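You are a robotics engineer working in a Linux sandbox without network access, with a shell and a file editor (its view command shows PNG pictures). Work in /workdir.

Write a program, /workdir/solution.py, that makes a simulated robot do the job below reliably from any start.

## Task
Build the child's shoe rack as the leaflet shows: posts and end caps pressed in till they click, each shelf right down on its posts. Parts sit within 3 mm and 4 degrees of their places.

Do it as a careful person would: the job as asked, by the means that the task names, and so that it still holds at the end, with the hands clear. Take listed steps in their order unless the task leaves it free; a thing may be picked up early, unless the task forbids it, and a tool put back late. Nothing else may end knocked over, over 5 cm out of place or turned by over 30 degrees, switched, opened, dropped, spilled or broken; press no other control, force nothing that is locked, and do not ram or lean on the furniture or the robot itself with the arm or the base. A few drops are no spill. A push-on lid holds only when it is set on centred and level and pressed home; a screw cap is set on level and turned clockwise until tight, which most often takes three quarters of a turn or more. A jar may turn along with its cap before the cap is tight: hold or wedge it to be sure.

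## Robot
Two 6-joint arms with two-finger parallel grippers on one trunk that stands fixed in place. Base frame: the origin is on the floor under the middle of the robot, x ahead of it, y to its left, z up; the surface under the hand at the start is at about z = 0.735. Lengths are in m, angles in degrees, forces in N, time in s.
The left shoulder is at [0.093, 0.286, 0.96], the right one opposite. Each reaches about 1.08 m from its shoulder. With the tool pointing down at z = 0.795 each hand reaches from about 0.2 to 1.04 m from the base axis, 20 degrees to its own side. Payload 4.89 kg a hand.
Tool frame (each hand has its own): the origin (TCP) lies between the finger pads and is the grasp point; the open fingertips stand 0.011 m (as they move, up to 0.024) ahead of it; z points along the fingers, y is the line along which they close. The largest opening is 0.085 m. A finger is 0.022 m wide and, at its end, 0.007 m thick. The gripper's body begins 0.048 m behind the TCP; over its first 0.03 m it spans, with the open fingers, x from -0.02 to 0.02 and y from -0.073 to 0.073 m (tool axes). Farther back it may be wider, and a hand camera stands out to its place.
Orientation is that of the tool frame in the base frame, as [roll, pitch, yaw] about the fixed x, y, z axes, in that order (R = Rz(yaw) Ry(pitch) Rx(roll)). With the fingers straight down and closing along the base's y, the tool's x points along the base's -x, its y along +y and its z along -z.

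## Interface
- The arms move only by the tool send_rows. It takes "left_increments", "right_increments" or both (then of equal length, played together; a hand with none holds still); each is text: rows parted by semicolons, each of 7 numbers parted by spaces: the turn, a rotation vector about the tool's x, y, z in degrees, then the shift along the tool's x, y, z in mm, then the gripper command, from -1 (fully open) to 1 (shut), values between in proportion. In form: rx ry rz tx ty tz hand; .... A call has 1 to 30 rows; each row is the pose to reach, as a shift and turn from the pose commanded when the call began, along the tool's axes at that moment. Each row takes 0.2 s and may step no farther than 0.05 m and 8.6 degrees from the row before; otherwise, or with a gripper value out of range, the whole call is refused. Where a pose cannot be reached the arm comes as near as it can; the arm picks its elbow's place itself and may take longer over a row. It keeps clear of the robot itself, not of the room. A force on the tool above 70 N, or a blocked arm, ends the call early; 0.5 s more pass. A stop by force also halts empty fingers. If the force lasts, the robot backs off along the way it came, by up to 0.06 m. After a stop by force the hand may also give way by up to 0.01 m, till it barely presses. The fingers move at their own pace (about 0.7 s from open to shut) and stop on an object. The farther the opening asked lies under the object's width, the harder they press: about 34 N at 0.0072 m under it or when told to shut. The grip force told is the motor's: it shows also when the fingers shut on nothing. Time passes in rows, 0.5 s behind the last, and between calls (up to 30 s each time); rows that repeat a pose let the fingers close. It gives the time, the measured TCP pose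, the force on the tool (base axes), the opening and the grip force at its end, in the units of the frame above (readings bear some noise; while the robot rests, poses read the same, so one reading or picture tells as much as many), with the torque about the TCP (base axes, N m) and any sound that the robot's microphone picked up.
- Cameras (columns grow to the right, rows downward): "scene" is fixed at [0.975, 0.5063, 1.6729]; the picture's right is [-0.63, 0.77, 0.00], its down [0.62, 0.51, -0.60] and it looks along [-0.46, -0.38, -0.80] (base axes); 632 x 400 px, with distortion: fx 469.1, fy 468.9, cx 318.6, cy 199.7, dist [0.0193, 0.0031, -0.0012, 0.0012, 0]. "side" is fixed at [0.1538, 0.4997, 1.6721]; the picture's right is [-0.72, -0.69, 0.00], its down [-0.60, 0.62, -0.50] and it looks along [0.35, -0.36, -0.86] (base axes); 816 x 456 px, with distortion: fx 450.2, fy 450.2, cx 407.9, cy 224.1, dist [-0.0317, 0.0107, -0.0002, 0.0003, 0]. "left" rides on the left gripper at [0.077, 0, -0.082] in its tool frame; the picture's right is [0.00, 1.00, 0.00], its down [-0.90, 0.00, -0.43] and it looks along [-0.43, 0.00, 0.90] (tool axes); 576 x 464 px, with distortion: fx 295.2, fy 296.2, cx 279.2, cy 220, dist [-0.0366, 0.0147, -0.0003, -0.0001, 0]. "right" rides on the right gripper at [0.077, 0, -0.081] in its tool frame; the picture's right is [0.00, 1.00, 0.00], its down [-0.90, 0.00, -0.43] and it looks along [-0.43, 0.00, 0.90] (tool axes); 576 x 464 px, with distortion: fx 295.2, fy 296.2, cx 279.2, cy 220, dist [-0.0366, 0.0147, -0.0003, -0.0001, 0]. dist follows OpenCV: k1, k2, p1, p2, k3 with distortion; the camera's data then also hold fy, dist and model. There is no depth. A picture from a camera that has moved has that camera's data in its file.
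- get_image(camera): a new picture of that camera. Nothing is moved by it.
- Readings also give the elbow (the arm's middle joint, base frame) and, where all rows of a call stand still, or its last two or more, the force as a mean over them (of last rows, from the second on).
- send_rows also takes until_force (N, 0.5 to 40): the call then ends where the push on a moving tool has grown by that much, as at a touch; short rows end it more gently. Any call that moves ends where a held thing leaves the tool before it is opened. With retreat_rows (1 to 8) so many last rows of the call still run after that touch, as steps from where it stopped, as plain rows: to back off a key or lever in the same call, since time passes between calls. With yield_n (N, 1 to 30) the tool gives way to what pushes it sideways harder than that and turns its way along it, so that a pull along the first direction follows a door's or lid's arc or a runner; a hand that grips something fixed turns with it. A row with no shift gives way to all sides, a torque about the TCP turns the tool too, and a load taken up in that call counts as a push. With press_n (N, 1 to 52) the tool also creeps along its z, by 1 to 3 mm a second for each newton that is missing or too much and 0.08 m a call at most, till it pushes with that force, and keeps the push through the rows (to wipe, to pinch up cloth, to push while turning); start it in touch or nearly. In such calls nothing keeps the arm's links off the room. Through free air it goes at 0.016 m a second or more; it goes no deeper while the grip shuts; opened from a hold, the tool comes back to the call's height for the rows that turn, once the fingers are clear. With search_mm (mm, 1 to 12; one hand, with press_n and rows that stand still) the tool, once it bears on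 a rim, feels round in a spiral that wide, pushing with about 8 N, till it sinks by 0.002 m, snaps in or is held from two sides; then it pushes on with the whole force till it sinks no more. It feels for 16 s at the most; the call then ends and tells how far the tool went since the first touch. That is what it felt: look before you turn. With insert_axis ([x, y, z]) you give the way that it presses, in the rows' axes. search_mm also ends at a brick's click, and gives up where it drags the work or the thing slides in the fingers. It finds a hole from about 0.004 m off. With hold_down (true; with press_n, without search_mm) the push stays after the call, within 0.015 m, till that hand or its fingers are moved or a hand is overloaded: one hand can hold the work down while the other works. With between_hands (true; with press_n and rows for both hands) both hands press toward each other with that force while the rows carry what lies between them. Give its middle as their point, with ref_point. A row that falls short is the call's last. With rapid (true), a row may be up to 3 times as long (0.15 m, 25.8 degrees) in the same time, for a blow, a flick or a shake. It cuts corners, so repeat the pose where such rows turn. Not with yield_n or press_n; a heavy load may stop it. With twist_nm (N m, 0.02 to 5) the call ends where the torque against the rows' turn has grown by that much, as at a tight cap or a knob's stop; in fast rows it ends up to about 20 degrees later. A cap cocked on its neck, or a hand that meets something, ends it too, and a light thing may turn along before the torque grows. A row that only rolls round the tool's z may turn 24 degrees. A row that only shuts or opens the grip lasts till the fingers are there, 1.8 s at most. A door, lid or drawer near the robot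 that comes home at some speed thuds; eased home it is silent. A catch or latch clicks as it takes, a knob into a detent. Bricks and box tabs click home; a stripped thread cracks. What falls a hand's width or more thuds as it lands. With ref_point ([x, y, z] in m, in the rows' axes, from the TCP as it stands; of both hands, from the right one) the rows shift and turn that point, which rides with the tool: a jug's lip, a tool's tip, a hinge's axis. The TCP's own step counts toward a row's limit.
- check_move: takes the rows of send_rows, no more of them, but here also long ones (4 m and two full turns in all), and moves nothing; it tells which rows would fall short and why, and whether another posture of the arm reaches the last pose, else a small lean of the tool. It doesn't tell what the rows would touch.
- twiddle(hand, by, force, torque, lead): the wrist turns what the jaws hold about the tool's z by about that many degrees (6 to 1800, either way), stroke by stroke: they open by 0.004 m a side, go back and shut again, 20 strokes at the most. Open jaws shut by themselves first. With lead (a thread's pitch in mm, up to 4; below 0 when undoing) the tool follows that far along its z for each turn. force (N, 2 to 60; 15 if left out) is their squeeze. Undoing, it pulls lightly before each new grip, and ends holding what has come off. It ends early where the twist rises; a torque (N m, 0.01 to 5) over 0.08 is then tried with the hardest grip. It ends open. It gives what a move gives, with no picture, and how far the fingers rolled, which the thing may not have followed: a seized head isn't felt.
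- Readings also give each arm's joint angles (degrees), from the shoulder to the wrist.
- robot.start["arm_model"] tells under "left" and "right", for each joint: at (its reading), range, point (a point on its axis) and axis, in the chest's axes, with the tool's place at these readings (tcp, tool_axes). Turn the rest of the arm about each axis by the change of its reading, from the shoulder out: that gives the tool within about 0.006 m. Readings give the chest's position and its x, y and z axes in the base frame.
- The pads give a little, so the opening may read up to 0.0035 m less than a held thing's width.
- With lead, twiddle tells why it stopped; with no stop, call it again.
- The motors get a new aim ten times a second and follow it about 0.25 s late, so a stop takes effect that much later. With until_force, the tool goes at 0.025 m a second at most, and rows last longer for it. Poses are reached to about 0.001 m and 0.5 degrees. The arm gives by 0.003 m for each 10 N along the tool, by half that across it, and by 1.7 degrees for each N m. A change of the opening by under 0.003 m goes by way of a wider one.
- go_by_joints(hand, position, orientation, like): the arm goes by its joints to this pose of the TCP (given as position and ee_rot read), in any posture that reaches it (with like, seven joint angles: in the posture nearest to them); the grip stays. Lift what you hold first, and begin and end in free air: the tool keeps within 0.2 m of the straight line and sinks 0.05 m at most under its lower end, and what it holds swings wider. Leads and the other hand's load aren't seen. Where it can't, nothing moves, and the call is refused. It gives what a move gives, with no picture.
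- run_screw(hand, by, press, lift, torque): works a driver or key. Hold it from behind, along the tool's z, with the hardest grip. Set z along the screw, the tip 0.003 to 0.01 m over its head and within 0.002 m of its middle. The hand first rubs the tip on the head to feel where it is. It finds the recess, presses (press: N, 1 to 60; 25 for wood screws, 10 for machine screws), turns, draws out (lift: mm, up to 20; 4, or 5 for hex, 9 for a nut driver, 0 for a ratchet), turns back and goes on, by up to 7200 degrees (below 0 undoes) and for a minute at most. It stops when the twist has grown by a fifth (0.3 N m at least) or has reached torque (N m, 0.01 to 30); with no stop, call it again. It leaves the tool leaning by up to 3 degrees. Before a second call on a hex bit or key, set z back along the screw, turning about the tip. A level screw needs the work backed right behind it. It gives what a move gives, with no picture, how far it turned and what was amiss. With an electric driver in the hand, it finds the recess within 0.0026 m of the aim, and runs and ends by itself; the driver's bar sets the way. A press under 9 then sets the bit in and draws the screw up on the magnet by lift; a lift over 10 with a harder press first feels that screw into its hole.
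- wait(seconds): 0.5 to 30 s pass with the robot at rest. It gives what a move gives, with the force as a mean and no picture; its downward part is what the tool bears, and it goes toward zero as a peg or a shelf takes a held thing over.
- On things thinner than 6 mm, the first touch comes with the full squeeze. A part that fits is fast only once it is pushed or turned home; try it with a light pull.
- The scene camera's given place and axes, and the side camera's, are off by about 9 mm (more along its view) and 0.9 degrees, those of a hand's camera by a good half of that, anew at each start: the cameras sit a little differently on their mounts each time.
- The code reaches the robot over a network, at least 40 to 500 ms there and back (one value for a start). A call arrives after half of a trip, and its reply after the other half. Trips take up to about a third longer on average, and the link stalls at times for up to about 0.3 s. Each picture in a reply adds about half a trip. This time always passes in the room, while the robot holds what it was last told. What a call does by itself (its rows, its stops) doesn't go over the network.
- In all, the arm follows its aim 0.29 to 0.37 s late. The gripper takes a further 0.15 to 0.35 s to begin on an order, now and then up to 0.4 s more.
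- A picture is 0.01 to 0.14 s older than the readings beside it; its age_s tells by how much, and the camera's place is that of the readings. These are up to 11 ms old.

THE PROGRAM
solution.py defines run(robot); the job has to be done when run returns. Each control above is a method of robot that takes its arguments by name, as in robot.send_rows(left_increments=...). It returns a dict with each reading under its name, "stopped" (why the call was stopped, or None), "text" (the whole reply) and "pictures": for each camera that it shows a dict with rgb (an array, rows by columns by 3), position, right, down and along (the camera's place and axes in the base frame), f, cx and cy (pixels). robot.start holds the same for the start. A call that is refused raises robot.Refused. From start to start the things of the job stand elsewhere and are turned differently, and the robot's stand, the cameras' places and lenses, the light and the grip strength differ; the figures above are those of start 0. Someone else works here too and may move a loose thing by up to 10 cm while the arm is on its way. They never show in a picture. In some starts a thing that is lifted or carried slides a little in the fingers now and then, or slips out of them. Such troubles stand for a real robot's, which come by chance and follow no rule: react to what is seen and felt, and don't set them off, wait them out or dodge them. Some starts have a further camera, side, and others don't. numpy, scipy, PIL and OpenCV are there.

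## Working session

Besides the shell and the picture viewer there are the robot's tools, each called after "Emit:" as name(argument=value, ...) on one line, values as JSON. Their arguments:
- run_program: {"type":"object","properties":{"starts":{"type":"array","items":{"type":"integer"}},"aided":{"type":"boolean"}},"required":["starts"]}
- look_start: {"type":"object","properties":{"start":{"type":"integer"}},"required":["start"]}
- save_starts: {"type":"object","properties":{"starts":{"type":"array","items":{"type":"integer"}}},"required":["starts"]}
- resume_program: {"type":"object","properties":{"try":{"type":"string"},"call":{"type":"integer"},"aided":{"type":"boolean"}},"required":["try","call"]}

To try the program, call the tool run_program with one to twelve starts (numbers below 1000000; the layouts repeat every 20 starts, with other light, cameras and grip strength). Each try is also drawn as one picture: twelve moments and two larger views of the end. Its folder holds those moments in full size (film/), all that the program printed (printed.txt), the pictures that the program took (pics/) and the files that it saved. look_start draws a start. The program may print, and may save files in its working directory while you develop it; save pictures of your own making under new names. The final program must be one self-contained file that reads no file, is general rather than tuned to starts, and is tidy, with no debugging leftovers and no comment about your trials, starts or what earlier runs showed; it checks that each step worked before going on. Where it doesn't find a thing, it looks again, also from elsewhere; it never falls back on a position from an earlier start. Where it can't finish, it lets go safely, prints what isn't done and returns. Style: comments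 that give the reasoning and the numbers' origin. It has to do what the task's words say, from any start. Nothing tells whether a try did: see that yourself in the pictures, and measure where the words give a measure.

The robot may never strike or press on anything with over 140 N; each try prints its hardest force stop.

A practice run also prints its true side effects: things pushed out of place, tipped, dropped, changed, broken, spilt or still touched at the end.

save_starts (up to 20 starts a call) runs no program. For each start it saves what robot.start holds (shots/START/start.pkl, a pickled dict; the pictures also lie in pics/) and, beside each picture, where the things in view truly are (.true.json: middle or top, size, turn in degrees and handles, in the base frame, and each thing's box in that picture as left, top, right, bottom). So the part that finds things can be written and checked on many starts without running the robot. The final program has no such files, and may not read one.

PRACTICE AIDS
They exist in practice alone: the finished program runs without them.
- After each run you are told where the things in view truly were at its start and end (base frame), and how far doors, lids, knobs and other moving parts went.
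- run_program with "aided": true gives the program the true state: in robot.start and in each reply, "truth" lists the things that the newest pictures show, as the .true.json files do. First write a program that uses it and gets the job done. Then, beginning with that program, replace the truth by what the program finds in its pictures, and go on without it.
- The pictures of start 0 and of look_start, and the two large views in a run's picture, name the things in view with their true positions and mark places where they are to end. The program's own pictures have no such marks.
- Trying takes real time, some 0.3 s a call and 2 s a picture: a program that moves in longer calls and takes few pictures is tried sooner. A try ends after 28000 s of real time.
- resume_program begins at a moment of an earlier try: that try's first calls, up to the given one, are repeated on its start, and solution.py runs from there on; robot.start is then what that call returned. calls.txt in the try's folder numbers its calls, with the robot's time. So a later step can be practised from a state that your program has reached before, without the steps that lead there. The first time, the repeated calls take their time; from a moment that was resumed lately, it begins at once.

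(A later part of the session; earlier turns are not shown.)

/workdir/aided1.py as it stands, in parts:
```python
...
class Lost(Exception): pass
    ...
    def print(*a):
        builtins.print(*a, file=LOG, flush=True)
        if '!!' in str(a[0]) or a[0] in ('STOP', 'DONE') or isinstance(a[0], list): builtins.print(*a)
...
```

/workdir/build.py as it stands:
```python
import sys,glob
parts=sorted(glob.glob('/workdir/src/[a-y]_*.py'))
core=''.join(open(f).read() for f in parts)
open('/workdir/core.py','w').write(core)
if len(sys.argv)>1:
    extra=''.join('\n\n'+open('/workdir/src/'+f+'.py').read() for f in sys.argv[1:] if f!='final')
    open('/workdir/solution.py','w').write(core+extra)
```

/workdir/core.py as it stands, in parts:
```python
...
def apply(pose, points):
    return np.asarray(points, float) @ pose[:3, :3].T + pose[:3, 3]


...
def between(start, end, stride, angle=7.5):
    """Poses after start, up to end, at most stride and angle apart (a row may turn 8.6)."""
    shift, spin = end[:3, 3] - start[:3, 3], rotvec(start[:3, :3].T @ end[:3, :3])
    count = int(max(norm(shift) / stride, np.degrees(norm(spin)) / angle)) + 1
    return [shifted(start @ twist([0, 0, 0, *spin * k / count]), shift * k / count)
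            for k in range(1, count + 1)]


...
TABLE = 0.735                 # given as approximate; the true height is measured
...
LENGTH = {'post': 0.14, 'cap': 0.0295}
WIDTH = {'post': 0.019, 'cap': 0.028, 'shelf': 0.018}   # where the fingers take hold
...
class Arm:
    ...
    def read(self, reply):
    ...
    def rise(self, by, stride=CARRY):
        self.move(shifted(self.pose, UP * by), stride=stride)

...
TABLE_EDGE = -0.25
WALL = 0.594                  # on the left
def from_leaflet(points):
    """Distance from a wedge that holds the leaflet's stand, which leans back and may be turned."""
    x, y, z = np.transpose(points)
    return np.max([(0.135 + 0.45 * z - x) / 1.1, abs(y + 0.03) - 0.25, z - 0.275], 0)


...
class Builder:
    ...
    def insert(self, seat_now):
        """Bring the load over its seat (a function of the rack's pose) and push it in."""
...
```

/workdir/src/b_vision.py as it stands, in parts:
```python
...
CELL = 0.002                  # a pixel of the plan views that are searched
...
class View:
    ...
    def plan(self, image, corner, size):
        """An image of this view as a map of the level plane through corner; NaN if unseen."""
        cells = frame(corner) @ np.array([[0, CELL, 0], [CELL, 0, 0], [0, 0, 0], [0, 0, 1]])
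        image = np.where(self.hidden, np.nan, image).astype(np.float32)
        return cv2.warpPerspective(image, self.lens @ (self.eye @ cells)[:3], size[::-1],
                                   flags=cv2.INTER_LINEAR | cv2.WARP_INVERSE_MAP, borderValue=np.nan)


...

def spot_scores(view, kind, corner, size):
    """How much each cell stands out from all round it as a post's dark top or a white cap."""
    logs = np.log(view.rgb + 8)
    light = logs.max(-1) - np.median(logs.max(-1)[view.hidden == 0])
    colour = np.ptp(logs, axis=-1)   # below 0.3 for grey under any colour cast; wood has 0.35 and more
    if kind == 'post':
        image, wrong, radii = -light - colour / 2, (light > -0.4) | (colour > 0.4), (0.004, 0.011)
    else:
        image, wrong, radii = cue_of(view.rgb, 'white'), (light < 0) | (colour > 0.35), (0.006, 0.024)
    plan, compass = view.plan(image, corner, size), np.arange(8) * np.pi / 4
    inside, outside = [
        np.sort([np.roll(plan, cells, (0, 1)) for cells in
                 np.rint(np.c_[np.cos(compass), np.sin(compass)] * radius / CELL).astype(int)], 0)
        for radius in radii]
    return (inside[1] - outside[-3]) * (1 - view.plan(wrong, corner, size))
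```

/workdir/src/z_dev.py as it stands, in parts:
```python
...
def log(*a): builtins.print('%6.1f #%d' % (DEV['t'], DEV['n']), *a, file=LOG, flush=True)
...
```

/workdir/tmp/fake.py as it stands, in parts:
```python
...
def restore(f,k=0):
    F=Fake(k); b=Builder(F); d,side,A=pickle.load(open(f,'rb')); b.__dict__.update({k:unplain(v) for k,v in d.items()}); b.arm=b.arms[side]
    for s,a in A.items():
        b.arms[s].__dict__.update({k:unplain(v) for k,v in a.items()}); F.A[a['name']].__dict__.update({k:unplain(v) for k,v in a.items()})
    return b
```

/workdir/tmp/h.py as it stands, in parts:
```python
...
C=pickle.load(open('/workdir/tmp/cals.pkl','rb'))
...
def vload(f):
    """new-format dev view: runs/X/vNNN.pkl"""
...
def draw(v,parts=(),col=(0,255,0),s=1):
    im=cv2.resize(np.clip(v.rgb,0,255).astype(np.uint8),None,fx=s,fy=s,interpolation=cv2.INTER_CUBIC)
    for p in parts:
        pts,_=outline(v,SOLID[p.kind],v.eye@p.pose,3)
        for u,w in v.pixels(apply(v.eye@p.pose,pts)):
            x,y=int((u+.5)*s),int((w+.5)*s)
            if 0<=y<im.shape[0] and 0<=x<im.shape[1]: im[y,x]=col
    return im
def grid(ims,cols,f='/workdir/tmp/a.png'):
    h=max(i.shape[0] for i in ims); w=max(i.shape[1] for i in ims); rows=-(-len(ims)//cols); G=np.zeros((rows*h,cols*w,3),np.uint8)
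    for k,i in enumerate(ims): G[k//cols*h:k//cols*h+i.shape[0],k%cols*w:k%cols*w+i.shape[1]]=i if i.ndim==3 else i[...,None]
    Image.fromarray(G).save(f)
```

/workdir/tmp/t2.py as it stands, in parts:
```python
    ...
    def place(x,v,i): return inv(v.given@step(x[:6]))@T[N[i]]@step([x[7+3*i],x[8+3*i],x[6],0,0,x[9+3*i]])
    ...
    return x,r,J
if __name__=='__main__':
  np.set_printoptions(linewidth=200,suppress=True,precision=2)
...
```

Emit:
run_program(starts=[2,3,5,6,8,9], aided=true)

```text
start 2: the program ran to its end; ended at 356 s after 247 calls; force stops 0; side effects: none; picture: runs/016_start2/film.png
truly, at the start (base frame, m): blue rack shelf middle [0.602, -0.008, 0.761], turned -90.0 degrees; yellow rack shelf middle [0.497, 0.295, 0.761], turned -90.0 degrees; red rack shelf middle [0.504, -0.345, 0.761], turned 93.0 degrees; steel post middle [0.675, 0.355, 0.817], turned -90.0 degrees; steel post middle [0.675, 0.303, 0.817], turned -90.0 degrees; steel post middle [0.675, 0.251, 0.817], turned -90.0 degrees; steel post middle [0.675, 0.199, 0.817], turned -90.0 degrees; steel post middle [0.675, -0.215, 0.817], turned -90.0 degrees; steel post middle [0.675, -0.267, 0.817], turned -90.0 degrees; steel post middle [0.675, -0.319, 0.817], turned -90.0 degrees; steel post middle [0.675, -0.371, 0.817], turned -90.0 degrees; end cap middle [0.405, 0.126, 0.758], turned -62.0 degrees; end cap middle [0.427, 0.022, 0.758], turned -90.0 degrees; end cap middle [0.408, -0.029, 0.758], turned -45.0 degrees; end cap middle [0.399, -0.132, 0.758], turned 82.0 degrees; post block middle [0.675, 0.277, 0.754], turned -90.0 degrees
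truly, at the end (base frame, m): blue rack shelf middle [0.602, -0.008, 0.761], turned -90.0 degrees; yellow rack shelf middle [0.497, 0.295, 0.761], turned -90.0 degrees; red rack shelf middle [0.504, -0.345, 0.761], turned 93.0 degrees; steel post middle [0.657, 0.456, 0.751], turned 137.0 degrees; steel post middle [0.691, 0.1, 0.788], turned 143.0 degrees; steel post middle [0.633, 0.233, 0.78], turned 50.0 degrees; steel post middle [0.592, 0.078, 0.783], turned 32.0 degrees; steel post middle [0.577, -0.166, 0.813], turned -90.0 degrees; steel post middle [0.675, -0.267, 0.817], turned -93.0 degrees; steel post middle [0.548, -0.175, 0.813], turned -90.0 degrees; steel post middle [0.675, -0.372, 0.817], turned -92.0 degrees; end cap middle [0.401, 0.119, 0.758], turned -48.0 degrees; end cap middle [0.456, -0.082, 0.756], turned 173.0 degrees; end cap middle [0.428, 0.12, 0.756], turned 0.0 degrees; end cap middle [0.399, -0.132, 0.758], turned 82.0 degrees
The shoe rack is built.

start 3: the program ran to its end; ended at 303 s after 219 calls; force stops 0; side effects: none; picture: runs/016_start3/film.png
truly, at the start (base frame, m): blue rack shelf middle [0.603, 0.048, 0.761], turned -89.0 degrees; yellow rack shelf middle [0.493, 0.349, 0.761], turned -89.0 degrees; red rack shelf middle [0.504, -0.257, 0.761], turned -89.0 degrees; steel post middle [0.67, 0.412, 0.817], turned -89.0 degrees; steel post middle [0.671, 0.36, 0.817], turned -89.0 degrees; steel post middle [0.672, 0.308, 0.817], turned -89.0 degrees; steel post middle [0.673, 0.256, 0.817], turned -89.0 degrees; steel post middle [0.68, -0.158, 0.817], turned -89.0 degrees; steel post middle [0.681, -0.21, 0.817], turned -89.0 degrees; steel post middle [0.682, -0.262, 0.817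], turned -89.0 degrees; steel post middle [0.683, -0.314, 0.817], turned -89.0 degrees; end cap middle [0.408, 0.165, 0.758], turned -53.0 degrees; end cap middle [0.435, 0.063, 0.758], turned 95.0 degrees; end cap middle [0.429, 0.015, 0.758], turned -89.0 degrees; end cap middle [0.406, -0.072, 0.758], turned -34.0 degrees; post block middle [0.682, -0.236, 0.754], turned -89.0 degrees
truly, at the end (base frame, m): blue rack shelf middle [0.603, 0.048, 0.761], turned -89.0 degrees; yellow rack shelf middle [0.493, 0.349, 0.761], turned -89.0 degrees; red rack shelf middle [0.504, -0.257, 0.761], turned -89.0 degrees; steel post middle [0.676, 0.417, 0.817], turned -102.0 degrees; steel post middle [0.676, 0.366, 0.817], turned -77.0 degrees; steel post middle [0.68, 0.332, 0.825], turned -77.0 degrees; steel post middle [0.565, 0.2, 0.813], turned -88.0 degrees; steel post middle [0.639, -0.15, 0.753], turned 162.0 degrees; steel post middle [0.461, -0.026, 0.772], turned -158.0 degrees; steel post middle [0.705, -0.175, 0.774], turned -91.0 degrees; steel post middle [0.539, -0.116, 0.813], turned -83.0 degrees; end cap middle [0.409, 0.166, 0.758], turned -51.0 degrees; end cap middle [0.436, 0.062, 0.758], turned 106.0 degrees; end cap middle [0.469, 0.001, 0.758], turned -86.0 degrees; end cap middle [0.407, -0.071, 0.758], turned -34.0 degrees
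The shoe rack is built.
100:the post lies badly in the fingers

start 5: the program ran to its end; ended at 309 s after 225 calls; force stops 0; side effects: none; picture: runs/016_start5/film.png
truly, at the start (base frame, m): blue rack shelf middle [0.652, -0.008, 0.761], turned -90.0 degrees; yellow rack shelf middle [0.547, 0.295, 0.761], turned -90.0 degrees; red rack shelf middle [0.547, -0.311, 0.761], turned -90.0 degrees; steel post middle [0.725, 0.355, 0.817], turned -90.0 degrees; steel post middle [0.725, 0.303, 0.817], turned -90.0 degrees; steel post middle [0.725, 0.251, 0.817], turned -90.0 degrees; steel post middle [0.725, 0.199, 0.817], turned -90.0 degrees; steel post middle [0.725, -0.215, 0.817], turned -90.0 degrees; steel post middle [0.725, -0.267, 0.817], turned -90.0 degrees; steel post middle [0.725, -0.319, 0.817], turned -90.0 degrees; steel post middle [0.725, -0.371, 0.817], turned -90.0 degrees; end cap middle [0.477, 0.082, 0.758], turned -90.0 degrees; end cap middle [0.477, 0.022, 0.758], turned -90.0 degrees; end cap middle [0.485, -0.03, 0.758], turned 151.0 degrees; end cap middle [0.477, -0.098, 0.758], turned -90.0 degrees; post block middle [0.725, 0.277, 0.754], turned -90.0 degrees
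truly, at the end (base frame, m): blue rack shelf middle [0.652, -0.008, 0.761], turned -90.0 degrees; yellow rack shelf middle [0.547, 0.295, 0.761], turned -90.0 degrees; red rack shelf middle [0.547, -0.311, 0.761], turned -90.0 degrees; steel post middle [0.731, 0.264, 0.835], turned -96.0 degrees; steel post middle [0.809, 0.224, 0.796], turned -121.0 degrees; steel post middle [0.721, 0.223, 0.817], turned -98.0 degrees; steel post middle [0.479, 0.099, 0.77], turned -71.0 degrees; steel post middle [0.728, -0.199, 0.835], turned -90.0 degrees; steel post middle [0.725, -0.267, 0.817], turned -85.0 degrees; steel post middle [0.572, -0.16, 0.771], turned -138.0 degrees; steel post middle [0.821, -0.208, 0.745], turned 7.0 degrees; end cap middle [0.499, 0.076, 0.756], turned 144.0 degrees; end cap middle [0.477, 0.021, 0.758], turned -89.0 degrees; end cap middle [0.504, -0.105, 0.757], turned 26.0 degrees; end cap middle [0.589, 0.134, 0.757], turned -22.0 degrees
The shoe rack is built.

start 6: the program ran to its end; ended at 268 s after 196 calls; force stops 0; side effects: rack cap1 on the floor; picture: runs/016_start6/film.png
truly, at the start (base frame, m): blue rack shelf middle [0.552, 0.087, 0.761], turned -91.0 degrees; yellow rack shelf middle [0.453, 0.392, 0.761], turned -91.0 degrees; red rack shelf middle [0.441, -0.213, 0.761], turned -91.0 degrees; steel post middle [0.632, 0.449, 0.817], turned -91.0 degrees; steel post middle [0.631, 0.397, 0.817], turned -91.0 degrees; steel post middle [0.63, 0.345, 0.817], turned -91.0 degrees; steel post middle [0.629, 0.293, 0.817], turned -91.0 degrees; steel post middle [0.621, -0.121, 0.817], turned -91.0 degrees; steel post middle [0.62, -0.173, 0.817], turned -91.0 degrees; steel post middle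 [0.619, -0.225, 0.817], turned -91.0 degrees; steel post middle [0.618, -0.277, 0.817], turned -91.0 degrees; end cap middle [0.383, 0.227, 0.758], turned -24.0 degrees; end cap middle [0.378, 0.121, 0.758], turned -91.0 degrees; end cap middle [0.376, 0.061, 0.758], turned -91.0 degrees; end cap middle [0.375, 0.001, 0.758], turned -91.0 degrees; post block middle [0.631, 0.371, 0.754], turned -91.0 degrees
truly, at the end (base frame, m): blue rack shelf middle [0.552, 0.087, 0.761], turned -91.0 degrees; yellow rack shelf middle [0.453, 0.392, 0.761], turned -91.0 degrees; red rack shelf middle [0.441, -0.213, 0.761], turned -91.0 degrees; steel post middle [0.482, 0.291, 0.783], turned -12.0 degrees; steel post middle [0.568, 0.327, 0.813], turned -93.0 degrees; steel post middle [0.631, 0.33, 0.835], turned -99.0 degrees; steel post middle [0.65, 0.206, 0.834], turned -91.0 degrees; steel post middle [0.586, -0.103, 0.813], turned -94.0 degrees; steel post middle [0.633, -0.106, 0.835], turned -97.0 degrees; steel post middle [0.728, -0.168, 0.745], turned 50.0 degrees; steel post middle [0.518, -0.234, 0.778], turned -74.0 degrees; end cap middle [0.381, 0.249, 0.756], turned 9.0 degrees; end cap middle [-0.258, 0.672, 0.013], turned -119.0 degrees; end cap middle [0.411, 0.217, 0.756], turned 125.0 degrees; end cap middle [0.391, 0.062, 0.758], turned 90.0 degrees
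The shoe rack is built.
119:the cap is not where it was

start 8: the program ran to its end; ended at 335 s after 207 calls; force stops 0; side effects: none; picture: runs/016_start8/film.png
truly, at the start (base frame, m): blue rack shelf middle [0.501, 0.036, 0.761], turned -90.0 degrees; yellow rack shelf middle [0.396, 0.339, 0.761], turned -90.0 degrees; red rack shelf middle [0.396, -0.267, 0.761], turned -90.0 degrees; steel post middle [0.573, 0.399, 0.817], turned -90.0 degrees; steel post middle [0.574, 0.347, 0.817], turned -90.0 degrees; steel post middle [0.574, 0.295, 0.817], turned -90.0 degrees; steel post middle [0.574, 0.243, 0.817], turned -90.0 degrees; steel post middle [0.574, -0.171, 0.817], turned -90.0 degrees; steel post middle [0.574, -0.223, 0.817], turned -90.0 degrees; steel post middle [0.574, -0.275, 0.817], turned -90.0 degrees; steel post middle [0.574, -0.327, 0.817], turned -90.0 degrees; end cap middle [0.326, 0.126, 0.758], turned -90.0 degrees; end cap middle [0.326, 0.066, 0.758], turned -90.0 degrees; end cap middle [0.326, 0.006, 0.758], turned -90.0 degrees; end cap middle [0.302, -0.078, 0.758], turned 73.0 degrees; post block middle [0.574, 0.321, 0.754], turned -90.0 degrees
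truly, at the end (base frame, m): blue rack shelf middle [0.501, 0.036, 0.761], turned -90.0 degrees; yellow rack shelf middle [0.396, 0.339, 0.761], turned -90.0 degrees; red rack shelf middle [0.396, -0.267, 0.761], turned -90.0 degrees; steel post middle [0.586, 0.333, 0.774], turned -169.0 degrees; steel post middle [0.464, 0.291, 0.782], turned -2.0 degrees; steel post middle [0.561, 0.144, 0.783], turned 5.0 degrees; steel post middle [0.541, 0.147, 0.783], turned -174.0 degrees; steel post middle [0.523, -0.145, 0.813], turned -90.0 degrees; steel post middle [0.574, -0.216, 0.817], turned -89.0 degrees; steel post middle [0.581, -0.235, 0.835], turned -83.0 degrees; steel post middle [0.574, -0.32, 0.817], turned -90.0 degrees; end cap middle [0.319, 0.138, 0.76], turned -93.0 degrees; end cap middle [0.326, 0.07, 0.758], turned -81.0 degrees; end cap middle [0.334, 0.047, 0.758], turned 83.0 degrees; end cap middle [0.298, -0.005, 0.757], turned 23.0 degrees
The shoe rack is built.
118:the fingers met something on their way to the cap

start 9: the program ran to its end; ended at 73 s after 52 calls; force stops 0; side effects: none; picture: runs/016_start9/film.png
truly, at the start (base frame, m): blue rack shelf middle [0.502, -0.008, 0.761], turned -90.0 degrees; yellow rack shelf middle [0.397, 0.295, 0.761], turned -90.0 degrees; red rack shelf middle [0.397, -0.311, 0.761], turned -90.0 degrees; steel post middle [0.575, 0.355, 0.817], turned -90.0 degrees; steel post middle [0.575, 0.303, 0.817], turned -90.0 degrees; steel post middle [0.575, 0.251, 0.817], turned -90.0 degrees; steel post middle [0.575, 0.199, 0.817], turned -90.0 degrees; steel post middle [0.575, -0.215, 0.817], turned -90.0 degrees; steel post middle [0.575, -0.267, 0.817], turned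 -90.0 degrees; steel post middle [0.575, -0.319, 0.817], turned -90.0 degrees; steel post middle [0.575, -0.371, 0.817], turned -90.0 degrees; end cap middle [0.338, 0.125, 0.758], turned 11.0 degrees; end cap middle [0.338, 0.012, 0.758], turned 64.0 degrees; end cap middle [0.327, -0.038, 0.758], turned -90.0 degrees; end cap middle [0.359, -0.14, 0.758], turned 178.0 degrees; rack leaflet middle [0.785, -0.032, 0.868], turned -103.0 degrees
truly, at the end (base frame, m): blue rack shelf middle [0.502, -0.008, 0.761], turned -90.0 degrees; yellow rack shelf middle [0.397, 0.295, 0.761], turned -90.0 degrees; red rack shelf middle [0.397, -0.311, 0.761], turned -90.0 degrees; steel post middle [0.575, 0.355, 0.817], turned -90.0 degrees; steel post middle [0.575, 0.303, 0.817], turned -90.0 degrees; steel post middle [0.575, 0.251, 0.817], turned -90.0 degrees; steel post middle [0.575, 0.199, 0.817], turned -90.0 degrees; steel post middle [0.575, -0.215, 0.817], turned -90.0 degrees; steel post middle [0.575, -0.267, 0.817], turned -90.0 degrees; steel post middle [0.575, -0.319, 0.817], turned -90.0 degrees; steel post middle [0.575, -0.371, 0.817], turned -90.0 degrees; end cap middle [0.338, 0.125, 0.758], turned 11.0 degrees; end cap middle [0.338, 0.012, 0.758], turned 64.0 degrees; end cap middle [0.327, -0.038, 0.758], turned -90.0 degrees; end cap middle [0.359, -0.14, 0.758], turned 178.0 degrees; rack leaflet middle [0.785, -0.032, 0.868], turned -103.0 degrees
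Not done: not all posts were found
```

```bash
cd /workdir && grep -m1 "'text'" runs/016_start2/log.txt | cut -c1-500; grep -h drop runs/016_start2/log.txt | cut -c12-60 | tr '\n' ';'; cat runs/016_start9/log.txt | cut -c1-150; python3 - <<'E'
import sys; sys.path.insert(0,'tmp')
from h import *
ims=[]
for k in (2,3,5,6,8):
    r='runs/016_start%d'%k; n=[int(l.split()[-1]) for l in open(r+'/log.txt') if l.split()[2]=='survey']
    for j in (n[0],n[6]): ims.append(draw(vload(r+'/v%03d.pkl'%j))[40:340])
grid(ims,2)
E
```

```text
  82.2 #56 ['stopped', 'text', 'taken', 'truth', 'pictures'] taken
drop cap [-176.8   31.4  154. ];drop cap [-199.   133.2  285.7];drop post [ 77.9 184.8  43.3];drop post [ 80.1 204.3 184.9]; drop post [ 88.5 176.8  40.5]; drop post [ 68.6 359.8 186.1]; drop cap [-201.3  124.7  187.4]; drop cap [-116.   -48.2  331. ]; drop post [ -28.  -157.3   42.7]; drop post [  73.1 -259.3  103.6]; drop post [ -63.6 -165.7   42.2]; drop post [  73.7 -363.6  104.2];  19.8 #15 cal [-5.3 -0.3 -2.8] [-2.5 -1.2  1.8] z 0.9 [0.8, 0.86, 0.96, 0.75, 0.89, 0.86, 0.86, 0.89, 0.76, 0.87, 0.79, 0.74]
  40.6 #30 cal [-1.6  4.1  1.5] [-1.1  6.1  1. ] z -0.7 [0.88, 0.78, 0.96, 0.76, 0.9, 0.68, 0.77, 0.96, 0.68, 0.9, 0.8, 0.75]
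  72.7 #52    yellow [398.5 292.4 764.6] yaw -0.1 tilt 0.0 vs truth [ 1.5 -2.6  3.6] tilt 0
  72.7 #52    red [ 395.8 -312.8  757.1] yaw -0.2 tilt 0.0 vs truth [-1.2 -1.8 -3.9] tilt 0
  72.7 #52    post [576.5 355.4 817.1] yaw 0.0 tilt 0.0 vs truth [1.5 0.4 0.1] tilt 0
  72.7 #52    post [576.6 302.6 817.1] yaw 0.0 tilt 0.0 vs truth [ 1.6 -0.4  0.1] tilt 0
  72.7 #52    post [576.  199.1 817. ] yaw 0.0 tilt 0.0 vs truth [ 1.   0.1 -0. ] tilt 0
  72.7 #52    post [ 574.9 -319.5  816.9] yaw 0.0 tilt 0.0 vs truth [-0.1 -0.5 -0.1] tilt 0
  72.7 #52    post [576.2 251.  817. ] yaw 0.0 tilt 0.0 vs truth [ 1.2  0.  -0. ] tilt 0
  72.7 #52    post [ 574.6 -370.3  816.9] yaw 0.0 tilt 0.0 vs truth [-0.4  0.7 -0.1] tilt 0
  72.7 #52    post [ 574.9 -215.5  817. ] yaw 0.0 tilt 0.0 vs truth [-0.1 -0.5 -0. ] tilt 0
  72.7 #52    cap [ 358.5 -139.8  757.8] yaw -0.0 tilt 0.0 vs truth [-0.5  0.2 -0.2] tilt 0
  72.7 #52    cap [338.3 126.1 758. ] yaw 0.0 tilt 0.0 vs truth [ 0.3  1.1 -0. ] tilt 0
  72.7 #52    cap [326.9 -37.7 757.9] yaw -0.0 tilt 0.0 vs truth [-0.1  0.3 -0.1] tilt 0
  72.7 #52 end cpu 10
```

View /workdir/tmp/a.png

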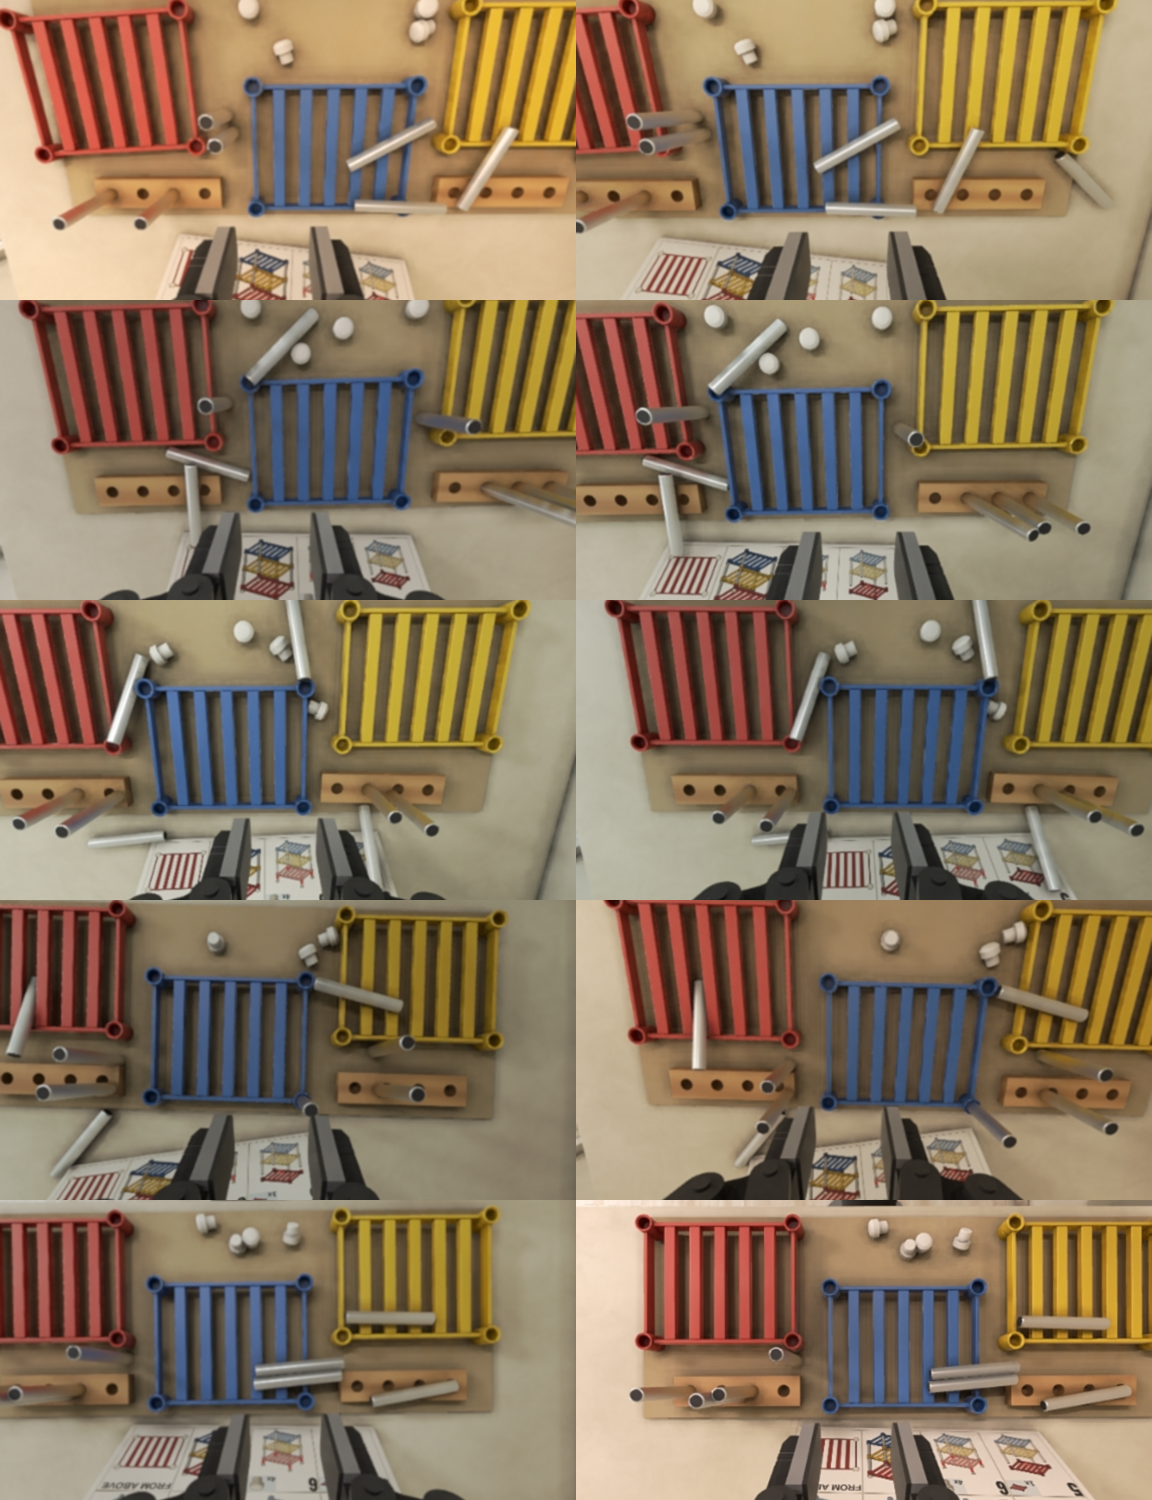

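```bash
cd /workdir
python3 - <<'E'
f='/workdir/src/b_vision.py'; s=open(f).read()
s=s.replace('''def spot_scores(view''','''def raised(plan, view, corner, rise):
    """A view's plan as it would be for things that lie higher than corner by rise."""
    scale, nadir = 1 - rise / (view.place[2] - corner[2]), (view.place - corner)[1::-1] / CELL
    return cv2.warpAffine(plan, np.c_[np.eye(2) * scale, nadir * (1 - scale)], plan.shape[::-1])


def agreed(scores):
    """The mean of the best few views' scores: in the others something may be in the way."""
    return np.sort(np.nan_to_num(scores), 0)[-max(2, min(4, len(scores) // 2)):].mean(0)


def spot_scores(view''')
s+='''

class Rods:
    """Finds posts that lie or lean anyhow, as two straight edges with grey steel between.

    A rod is a row of six numbers: its middle and its direction.
    """

    def __init__(self, views):
        self.views, self.maps = views, []
        for view in views:
            logs = np.log(view.rgb + 8)
            down_, right = np.gradient(logs, axis=(0, 1))
            light = logs.sum(-1)
            white = np.median(logs[light > np.percentile(light, 80)], 0)   # the table, under this light
            grey = np.clip((0.3 - (logs - white)[..., :2].max(-1) + (logs - white)[..., 2]) / 0.15, 0, 1)
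            grey *= np.clip((0.45 - np.ptp(logs - white, axis=-1)) / 0.15, 0, 1)
            tensor = [(a * b).mean(-1) for a, b in ((right, right), (right, down_), (down_, down_))]
            self.maps.append(np.dstack([*tensor, grey]) * (1 - view.hidden[..., None]))

    def score_in(self, k, rods):
        """From 0 to 1: both sides are edges all along, and neither goes on beyond the ends."""
        view = self.views[k]
        stations = np.r_[np.linspace(-0.065, 0.065, 14), -0.09, -0.078, 0.078, 0.09][:, None]
        way = rods[:, None, 3:] @ view.eye[:3, :3].T
        axis = apply(view.eye, rods[:, None, :3]) + stations * way
        across = np.cross(way, axis)
        across *= WIDTH['post'] / 2 / norm(across, axis=-1, keepdims=True)
        pixels = np.float32(view.pixels(axis + across * np.array([-1, 1, 0])[:, None, None, None]))
        run = pixels[2, :, 13] - pixels[2, :, 0]
        c, s = (run / (norm(run, axis=1, keepdims=True) + 1e-6)).T[..., None]
        xx, xy, yy, grey = np.moveaxis([cv2.remap(self.maps[k], p, None, cv2.INTER_LINEAR) for p in pixels], -1, 0)
        along = np.maximum(c * c * xx + 2 * c * s * xy + s * s * yy, 0)
        edge = np.maximum(np.sqrt(np.maximum(xx + yy - along, 0)) - 2 * np.sqrt(along), 0)[:2]
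        edge /= edge + 0.03
        sides = np.sqrt(edge[..., :14].mean(-1).prod(0)) * grey[2, :, :14].mean(-1)
        beyond = (edge[..., 14:].min(0) * grey[2, :, 14:]).reshape(-1, 2, 2).mean(-1).max(-1)
        return sides - 0.5 * beyond

    def score(self, rods):
        return agreed([self.score_in(k, rods) for k in range(len(self.views))])

    def seeds(self, k, height):
        """Level rods at that height through the grey pixels at which edges run one way, best first."""
        view = self.views[k]
        xx, xy, yy, _ = np.moveaxis(cv2.GaussianBlur(self.maps[k], (0, 0), 4), -1, 0)
        clear = np.hypot(xx - yy, 2 * xy) > 0.5 * (xx + yy) + 1e-4
        v, u = np.nonzero(clear & (self.maps[k][..., 3] > 0.5))
        v, u = [a[:: len(a) // 20000 + 1] for a in (v, u)]
        angle = np.arctan2(2 * xy, xx - yy)[v, u] / 2
        rays = np.array([np.c_[u - step * np.sin(angle), v + step * np.cos(angle), np.ones(len(u))] for step in (0, 5)])
        rays = rays @ inv(view.lens).T @ view.eye[:3, :3]
        here, ahead = view.place + rays * (height - view.place[2]) / rays[..., 2:]
        rods = np.c_[here, (ahead - here) / norm(ahead - here, axis=1, keepdims=True)]
        score = self.score_in(k, rods)
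        return rods[np.argsort(-score)], -np.sort(-score)

    def refine(self, rod, eye):
        """Climb to the best rod near by. Seen from eye it hardly changes: mostly its depth and slope do."""
        chance = np.random.default_rng(0)
        for size in (1, 1, 0.6, 0.4, 0.3, 0.2, 0.1):
            sight = (rod[:3] - eye) / norm(rod[:3] - eye)
            side = np.cross(sight, rod[3:])
            steps = np.array([np.r_[0.02 * sight, 0, 0, 0], np.r_[0.012 * rod[3:], 0, 0, 0], np.r_[0.001 * side, 0, 0, 0],
                              np.r_[0, 0, 0, 0.3 * sight], np.r_[0, 0, 0, 0.02 * side]])
            rods = np.vstack([rod, rod + chance.normal(0, size, (300, 5)) @ steps])
            rods[:, 3:] /= norm(rods[:, 3:], axis=1, keepdims=True)
            score = self.score(rods)
            rod = rods[score.argmax()]
        return score.max(), rod
'''
open(f,'w').write(s)
E
python3 build.py; cat > tmp/t9.py <<'E'
from fake import *
def survey(k,run='016'):
    r='runs/%s_start%d'%(run,k); n=[int(l.split()[-1]) for l in open(r+'/log.txt') if l.split()[2]=='survey']
    V=[vload(r+'/v%03d.pkl'%j) for j in n]; b=restore(sorted(glob.glob(r+'/s[0-9]*.pkl'))[-1],k)
    T={}
    for v in V:
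        for t in v.truth:
            if not any(norm(np.subtract(t['centre'],c))<.01 for c in T): T[tuple(t['centre'])]=t
    return b,V,list(T.values())
if __name__=='__main__':
  ims=[]
  for k in (2,3,5,6,8):
    b,V,T=survey(k); V=[V[i] for i in (0,1,2,3,6,7,8,9)]; t=time.time()
    R=Rods(V); C=[]
    for i,v in enumerate(V):
        rods,sc=R.seeds(i,TABLE+.025); loc=apply(inv(b.layout),rods[:,:3]); ok=(loc[:,0]>TABLE_EDGE)&(abs(loc[:,1])<WALL)&(from_leaflet(loc)>-.05)&(sc>.25)
        rods,sc=rods[ok],sc[ok]
        for _ in range(8):
            if len(rods)==0: break
            C.append(R.refine(rods[0],v.place)); rods=rods[norm(rods[:,:3]-rods[0,:3],axis=1)>.04]
    C.sort(key=lambda c:-c[0]); F=[]
    for s,r in C:
        if all(norm(np.cross(r[:3]-q[:3],q[3:]))>.012 or norm(r[:3]-q[:3])>.1 for _,q in F): F.append((s,r))
    print(k,len(C),'t %.1f'%(time.time()-t),'lying',[t['tilt'] for t in T if 'steel' in t['name'] and t['tilt']>10])
    P=[t for t in T if 'steel' in t['name']]
    for s,r in F[:8]:
        t=min(P,key=lambda t:norm(r[:3]-t['centre'])); print('   %.2f'%s,((r[:3]-t['centre'])*1e3).round(),'tilt %d/%d'%(np.degrees(np.arccos(abs(r[5]))),t['tilt']),apply(inv(b.layout),r[:3]))
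E
python3 tmp/t9.py
```

```text
2 64 t 5.0 lying [95, 95, 85, 91]
   0.87 [ 0. -1.  5.] tilt 87/91 [-0.01  0.09  0.05]
   0.84 [ 2. -2.  2.] tilt 84/85 [0.03 0.24 0.05]
   0.73 [-1. -1.  3.] tilt 87/95 [0.09 0.11 0.06]
   0.62 [ 26.  42. -51.] tilt 86/0 [ 0.   -0.12  0.03]
   0.56 [-234.  138.  -48.] tilt 51/91 [-0.24  0.22 -0.  ]
   0.54 [-233.   41.  -44.] tilt 87/91 [-0.24  0.13  0.  ]
   0.54 [111. 162. -62.] tilt 53/0 [ 0.18 -0.1   0.02]
   0.53 [-1. -2. -1.] tilt 79/95 [0.05 0.46 0.01]
3 64 t 4.9 lying [17, 90, 107, 90]
   0.83 [-0. -1.  2.] tilt 72/107 [-0.14 -0.07  0.04]
   0.81 [-1. -1.  3.] tilt 85/90 [ 0.03 -0.2   0.02]
   0.69 [141.  53.   0.] tilt 87/107 [-0.   -0.02  0.04]
   0.67 [ 64. 102. -41.] tilt 89/0 [-0.   -0.06  0.04]
   0.67 [  44. -131.  -38.] tilt 89/0 [0.01 0.02 0.04]
   0.64 [ 35. -50. -39.] tilt 87/0 [-0.    0.1   0.04]
   0.64 [ 48. -91. -38.] tilt 87/0 [0.01 0.06 0.04]
   0.63 [-34.  83.   6.] tilt 88/90 [-0.   -0.12  0.02]
5 64 t 5.0 lying [48, 106, 106, 90]
   0.86 [-2. -0. -1.] tilt 74/106 [-0.08 -0.15  0.04]
   0.82 [-1. -1. -2.] tilt 70/106 [-0.17  0.11  0.03]
   0.69 [ 93. 170.   3.] tilt 86/106 [0.01 0.02 0.04]
   0.68 [62. 86. -0.] tilt 88/106 [-0.02 -0.06  0.04]
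   0.68 [151. -48.   4.] tilt 86/106 [-0.02  0.06  0.04]
   0.65 [85. 38. -7.] tilt 86/106 [ 0.   -0.11  0.03]
   0.65 [ 68. 131.   1.] tilt 86/106 [-0.01 -0.02  0.04]
   0.64 [175. -71.  35.] tilt 87/106 [0.   0.04 0.07]
6 64 t 4.9 lying [91, 90, 112]
   0.86 [ 1. -3.  4.] tilt 86/91 [-0.07  0.2   0.05]
   0.81 [-2. -2. -1.] tilt 65/112 [-0.03 -0.32  0.04]
   0.66 [-112.  -59.  -57.] tilt 87/0 [-0.02  0.06  0.04]
   0.65 [-109.  -99.  -58.] tilt 87/0 [-0.01  0.02  0.04]
   0.64 [-29.  75. -50.] tilt 89/0 [ 0.01 -0.11  0.03]
   0.63 [-86. -17. -60.] tilt 86/0 [0.01 0.1  0.04]
   0.63 [-51. 164. -45.] tilt 89/0 [-0.02 -0.03  0.03]
   0.59 [-174. -117.  -49.] tilt 84/91 [-0.25  0.08 -0.  ]
8 64 t 4.8 lying [90, 90, 91, 91]
   0.86 [-0.  1. -2.] tilt 88/90 [-0.04  0.26  0.05]
   0.83 [ 1. -1. -7.] tilt 86/91 [0.06 0.11 0.04]
   0.82 [-1.  3. -3.] tilt 89/90 [0.09 0.3  0.04]
   0.74 [ 2. -2. 10.] tilt 82/91 [0.04 0.11 0.06]
   0.70 [-63. -50. -11.] tilt 89/91 [-0.02  0.06  0.04]
   0.69 [-46. 116. -42.] tilt 89/0 [-0.02 -0.06  0.04]
   0.69 [ -29. -133.  -10.] tilt 88/91 [ 0.01 -0.02  0.04]
   0.67 [-18.  66. -52.] tilt 88/0 [ 0.   -0.11  0.03]
```

```bash
cd /workdir && python3 - <<'E'
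f='/workdir/src/b_vision.py'; s=open(f).read()
a=s.index("            light = logs.sum(-1)\n            white"); b=s.index("            tensor = [(a * b)")
s=s[:a]+'''            light = logs.sum(-1)
            logs -= np.median(logs[light > np.percentile(light, 80)], 0)   # the table, under this light
            grey = np.clip(3 - np.ptp(logs, axis=-1) / 0.12, 0, 1) * np.clip(logs.mean(-1) / 0.3 + 2.5, 0, 1)
'''+s[b:]
s=s.replace('''        return agreed([self.score_in(k, rods) for k in range(len(self.views))])''','''        lowest = rods[:, 2] - abs(rods[:, 5]) * LENGTH['post'] / 2
        return agreed([self.score_in(k, rods) for k in range(len(self.views))]) - 30 * np.maximum(self.floor + 0.007 - lowest, 0)''')
s=s.replace("    def __init__(self, views):\n        self.views, self.maps = views, []","    def __init__(self, views, floor):\n        self.views, self.floor, self.maps = views, floor, []")
open(f,'w').write(s)
E
sed -i 's/R=Rods(V)/R=Rods(V,b.layout[2,3])/; s/F\[:8\]/F[:6]/' tmp/t9.py; python3 build.py; python3 tmp/t9.py
```

```text
2 64 t 4.9 lying [95, 95, 85, 91]
   0.87 [ 0. -1.  5.] tilt 88/91 [-0.01  0.09  0.05]
   0.84 [ 2. -2.  2.] tilt 84/85 [0.03 0.24 0.05]
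   0.74 [-1. -1.  4.] tilt 87/95 [0.09 0.11 0.06]
   0.53 [-231.  140.  -36.] tilt 86/91 [-0.24  0.23  0.01]
   0.53 [-229.   31.  -25.] tilt 89/91 [-0.24  0.12  0.02]
   0.51 [-1. -3.  2.] tilt 81/95 [0.05 0.46 0.02]
3 64 t 4.9 lying [17, 90, 107, 90]
   0.83 [-0. -1.  3.] tilt 72/107 [-0.14 -0.07  0.04]
   0.81 [-1. -1.  3.] tilt 85/90 [ 0.03 -0.2   0.02]
   0.60 [-205.   63.  -64.] tilt 87/0 [-0.24  0.22  0.01]
   0.60 [-1. -1.  1.] tilt 88/90 [ 0.1  -0.23  0.04]
   0.55 [-100.   95.  -17.] tilt 88/107 [-0.24  0.03  0.02]
   0.54 [-96.  65.  -2.] tilt 67/107 [-0.24 -0.    0.03]
5 64 t 5.0 lying [48, 106, 106, 90]
   0.86 [-3. -0. -0.] tilt 74/106 [-0.08 -0.15  0.04]
   0.82 [-1. -0. -2.] tilt 71/106 [-0.17  0.11  0.03]
   0.59 [-70.  81. -22.] tilt 85/106 [-0.24  0.19  0.01]
   0.57 [ -70. -107.  -25.] tilt 87/106 [-0.24  0.    0.01]
   0.54 [-67. -92.  -6.] tilt 72/106 [-0.24  0.02  0.03]
   0.51 [ -62. -114.   15.] tilt 82/106 [-0.24 -0.01  0.05]
6 64 t 4.8 lying [91, 90, 112]
   0.86 [ 1. -2.  4.] tilt 88/91 [-0.07  0.2   0.05]
   0.79 [-2. -2. -0.] tilt 64/112 [-0.03 -0.32  0.04]
   0.58 [-165.  -85.   -7.] tilt 67/91 [-0.24  0.12  0.04]
   0.57 [-165.  -44.   -5.] tilt 64/91 [-0.24  0.16  0.04]
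   0.55 [-170.  -65.  -28.] tilt 83/91 [-0.24  0.14  0.02]
   0.54 [-171. -206.  -33.] tilt 85/91 [-0.24 -0.01  0.01]
8 64 t 5.0 lying [90, 90, 91, 91]
   0.86 [-0.  1. -2.] tilt 88/90 [-0.04  0.26  0.05]
   0.83 [  1.  -2. -10.] tilt 80/91 [0.06 0.11 0.04]
   0.81 [-1. -0.  0.] tilt 88/90 [0.09 0.3  0.04]
   0.73 [1. 1. 5.] tilt 87/91 [0.04 0.11 0.05]
   0.53 [-204. -103.  -29.] tilt 82/90 [-0.24  0.15  0.02]
   0.53 [-198. -114.    3.] tilt 61/90 [-0.23  0.14  0.05]
```

```bash
cd /workdir && sed -i 's/loc\[:,0\]>TABLE_EDGE/loc[:,0]>-.21/; s/V=\[V\[i\] for i in (0,1,2,3,6,7,8,9)\]; //; s/range(8)/range(5)/; s/(sc>.25)/(sc>.2)/' tmp/t9.py;  python3 tmp/t9.py; python3 - <<'E'
import sys; sys.path.insert(0,'tmp')
from t9 import *
ims=[]
for k,idx in ((5,(1,5,7)),(6,(1,5,11))):
    b,V,T=survey(k)
    for i in idx: ims.append(draw(V[i])[130:400,60:520])
grid(ims,3)
E
```

```text
2 60 t 7.1 lying [95, 95, 85, 91]
   0.90 [ 0. -1.  3.] tilt 87/91 [-0.01  0.08  0.05]
   0.86 [ 1. -1.  2.] tilt 85/85 [0.03 0.24 0.05]
   0.84 [ 0. -0.  1.] tilt 81/95 [0.09 0.11 0.05]
   0.69 [ 0. -1.  0.] tilt 83/95 [0.05 0.46 0.02]
   0.58 [-158.  -87.  -59.] tilt 88/0 [-0.09 -0.45  0.02]
   0.50 [ 103. -157.  -34.] tilt 89/95 [ 0.19 -0.05  0.02]
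3 60 t 6.9 lying [17, 90, 107, 90]
   0.83 [-0. -1.  3.] tilt 71/107 [-0.14 -0.07  0.04]
   0.82 [-1. -5. -0.] tilt 83/90 [ 0.03 -0.2   0.02]
   0.76 [-1. -1.  0.] tilt 88/90 [ 0.1  -0.23  0.04]
   0.53 [ 75. 194. -28.] tilt 88/90 [ 0.18 -0.03  0.01]
   0.52 [ 70.  80. -14.] tilt 79/90 [ 0.17 -0.15  0.02]
   0.47 [ 69. 160. -11.] tilt 77/90 [ 0.17 -0.07  0.03]
5 60 t 6.7 lying [48, 106, 106, 90]
   0.87 [-1. -1. -0.] tilt 75/106 [-0.08 -0.15  0.04]
   0.82 [-1. -0. -2.] tilt 71/106 [-0.17  0.11  0.03]
   0.61 [ 0. -4. -0.] tilt 87/90 [ 0.17 -0.2   0.01]
   0.55 [  13. -171.  -45.] tilt 88/48 [0.17 0.06 0.02]
   0.54 [-15. 190.  44.] tilt 61/90 [ 0.15 -0.01  0.05]
   0.51 [-0. -0. -1.] tilt 47/48 [0.16 0.23 0.06]
6 60 t 6.7 lying [91, 90, 112]
   0.86 [ 1. -2.  4.] tilt 88/91 [-0.07  0.2   0.05]
   0.82 [ 2. -2. -0.] tilt 64/112 [-0.03 -0.32  0.04]
   0.81 [ 2. -2.  2.] tilt 89/90 [ 0.18 -0.25  0.01]
   0.46 [108. 132. -80.] tilt 89/0 [ 0.19 -0.06  0.02]
   0.46 [ 76. -72. -85.] tilt 87/0 [0.17 0.05 0.01]
   0.39 [  14. -129.  -65.] tilt 81/0 [ 0.11 -0.01  0.03]
8 60 t 6.8 lying [90, 90, 91, 91]
   0.86 [-1.  3. -3.] tilt 86/90 [0.09 0.3  0.04]
   0.86 [-0.  3. -1.] tilt 89/90 [-0.04  0.26  0.05]
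   0.84 [ 1. -3. -2.] tilt 85/91 [0.06 0.11 0.05]
   0.82 [ 4. -4.  5.] tilt 84/91 [0.04 0.11 0.05]
   0.61 [ 73.  47. -37.] tilt 88/91 [0.13 0.15 0.01]
   0.58 [122.  74. -60.] tilt 87/0 [ 0.14 -0.11  0.02]
```

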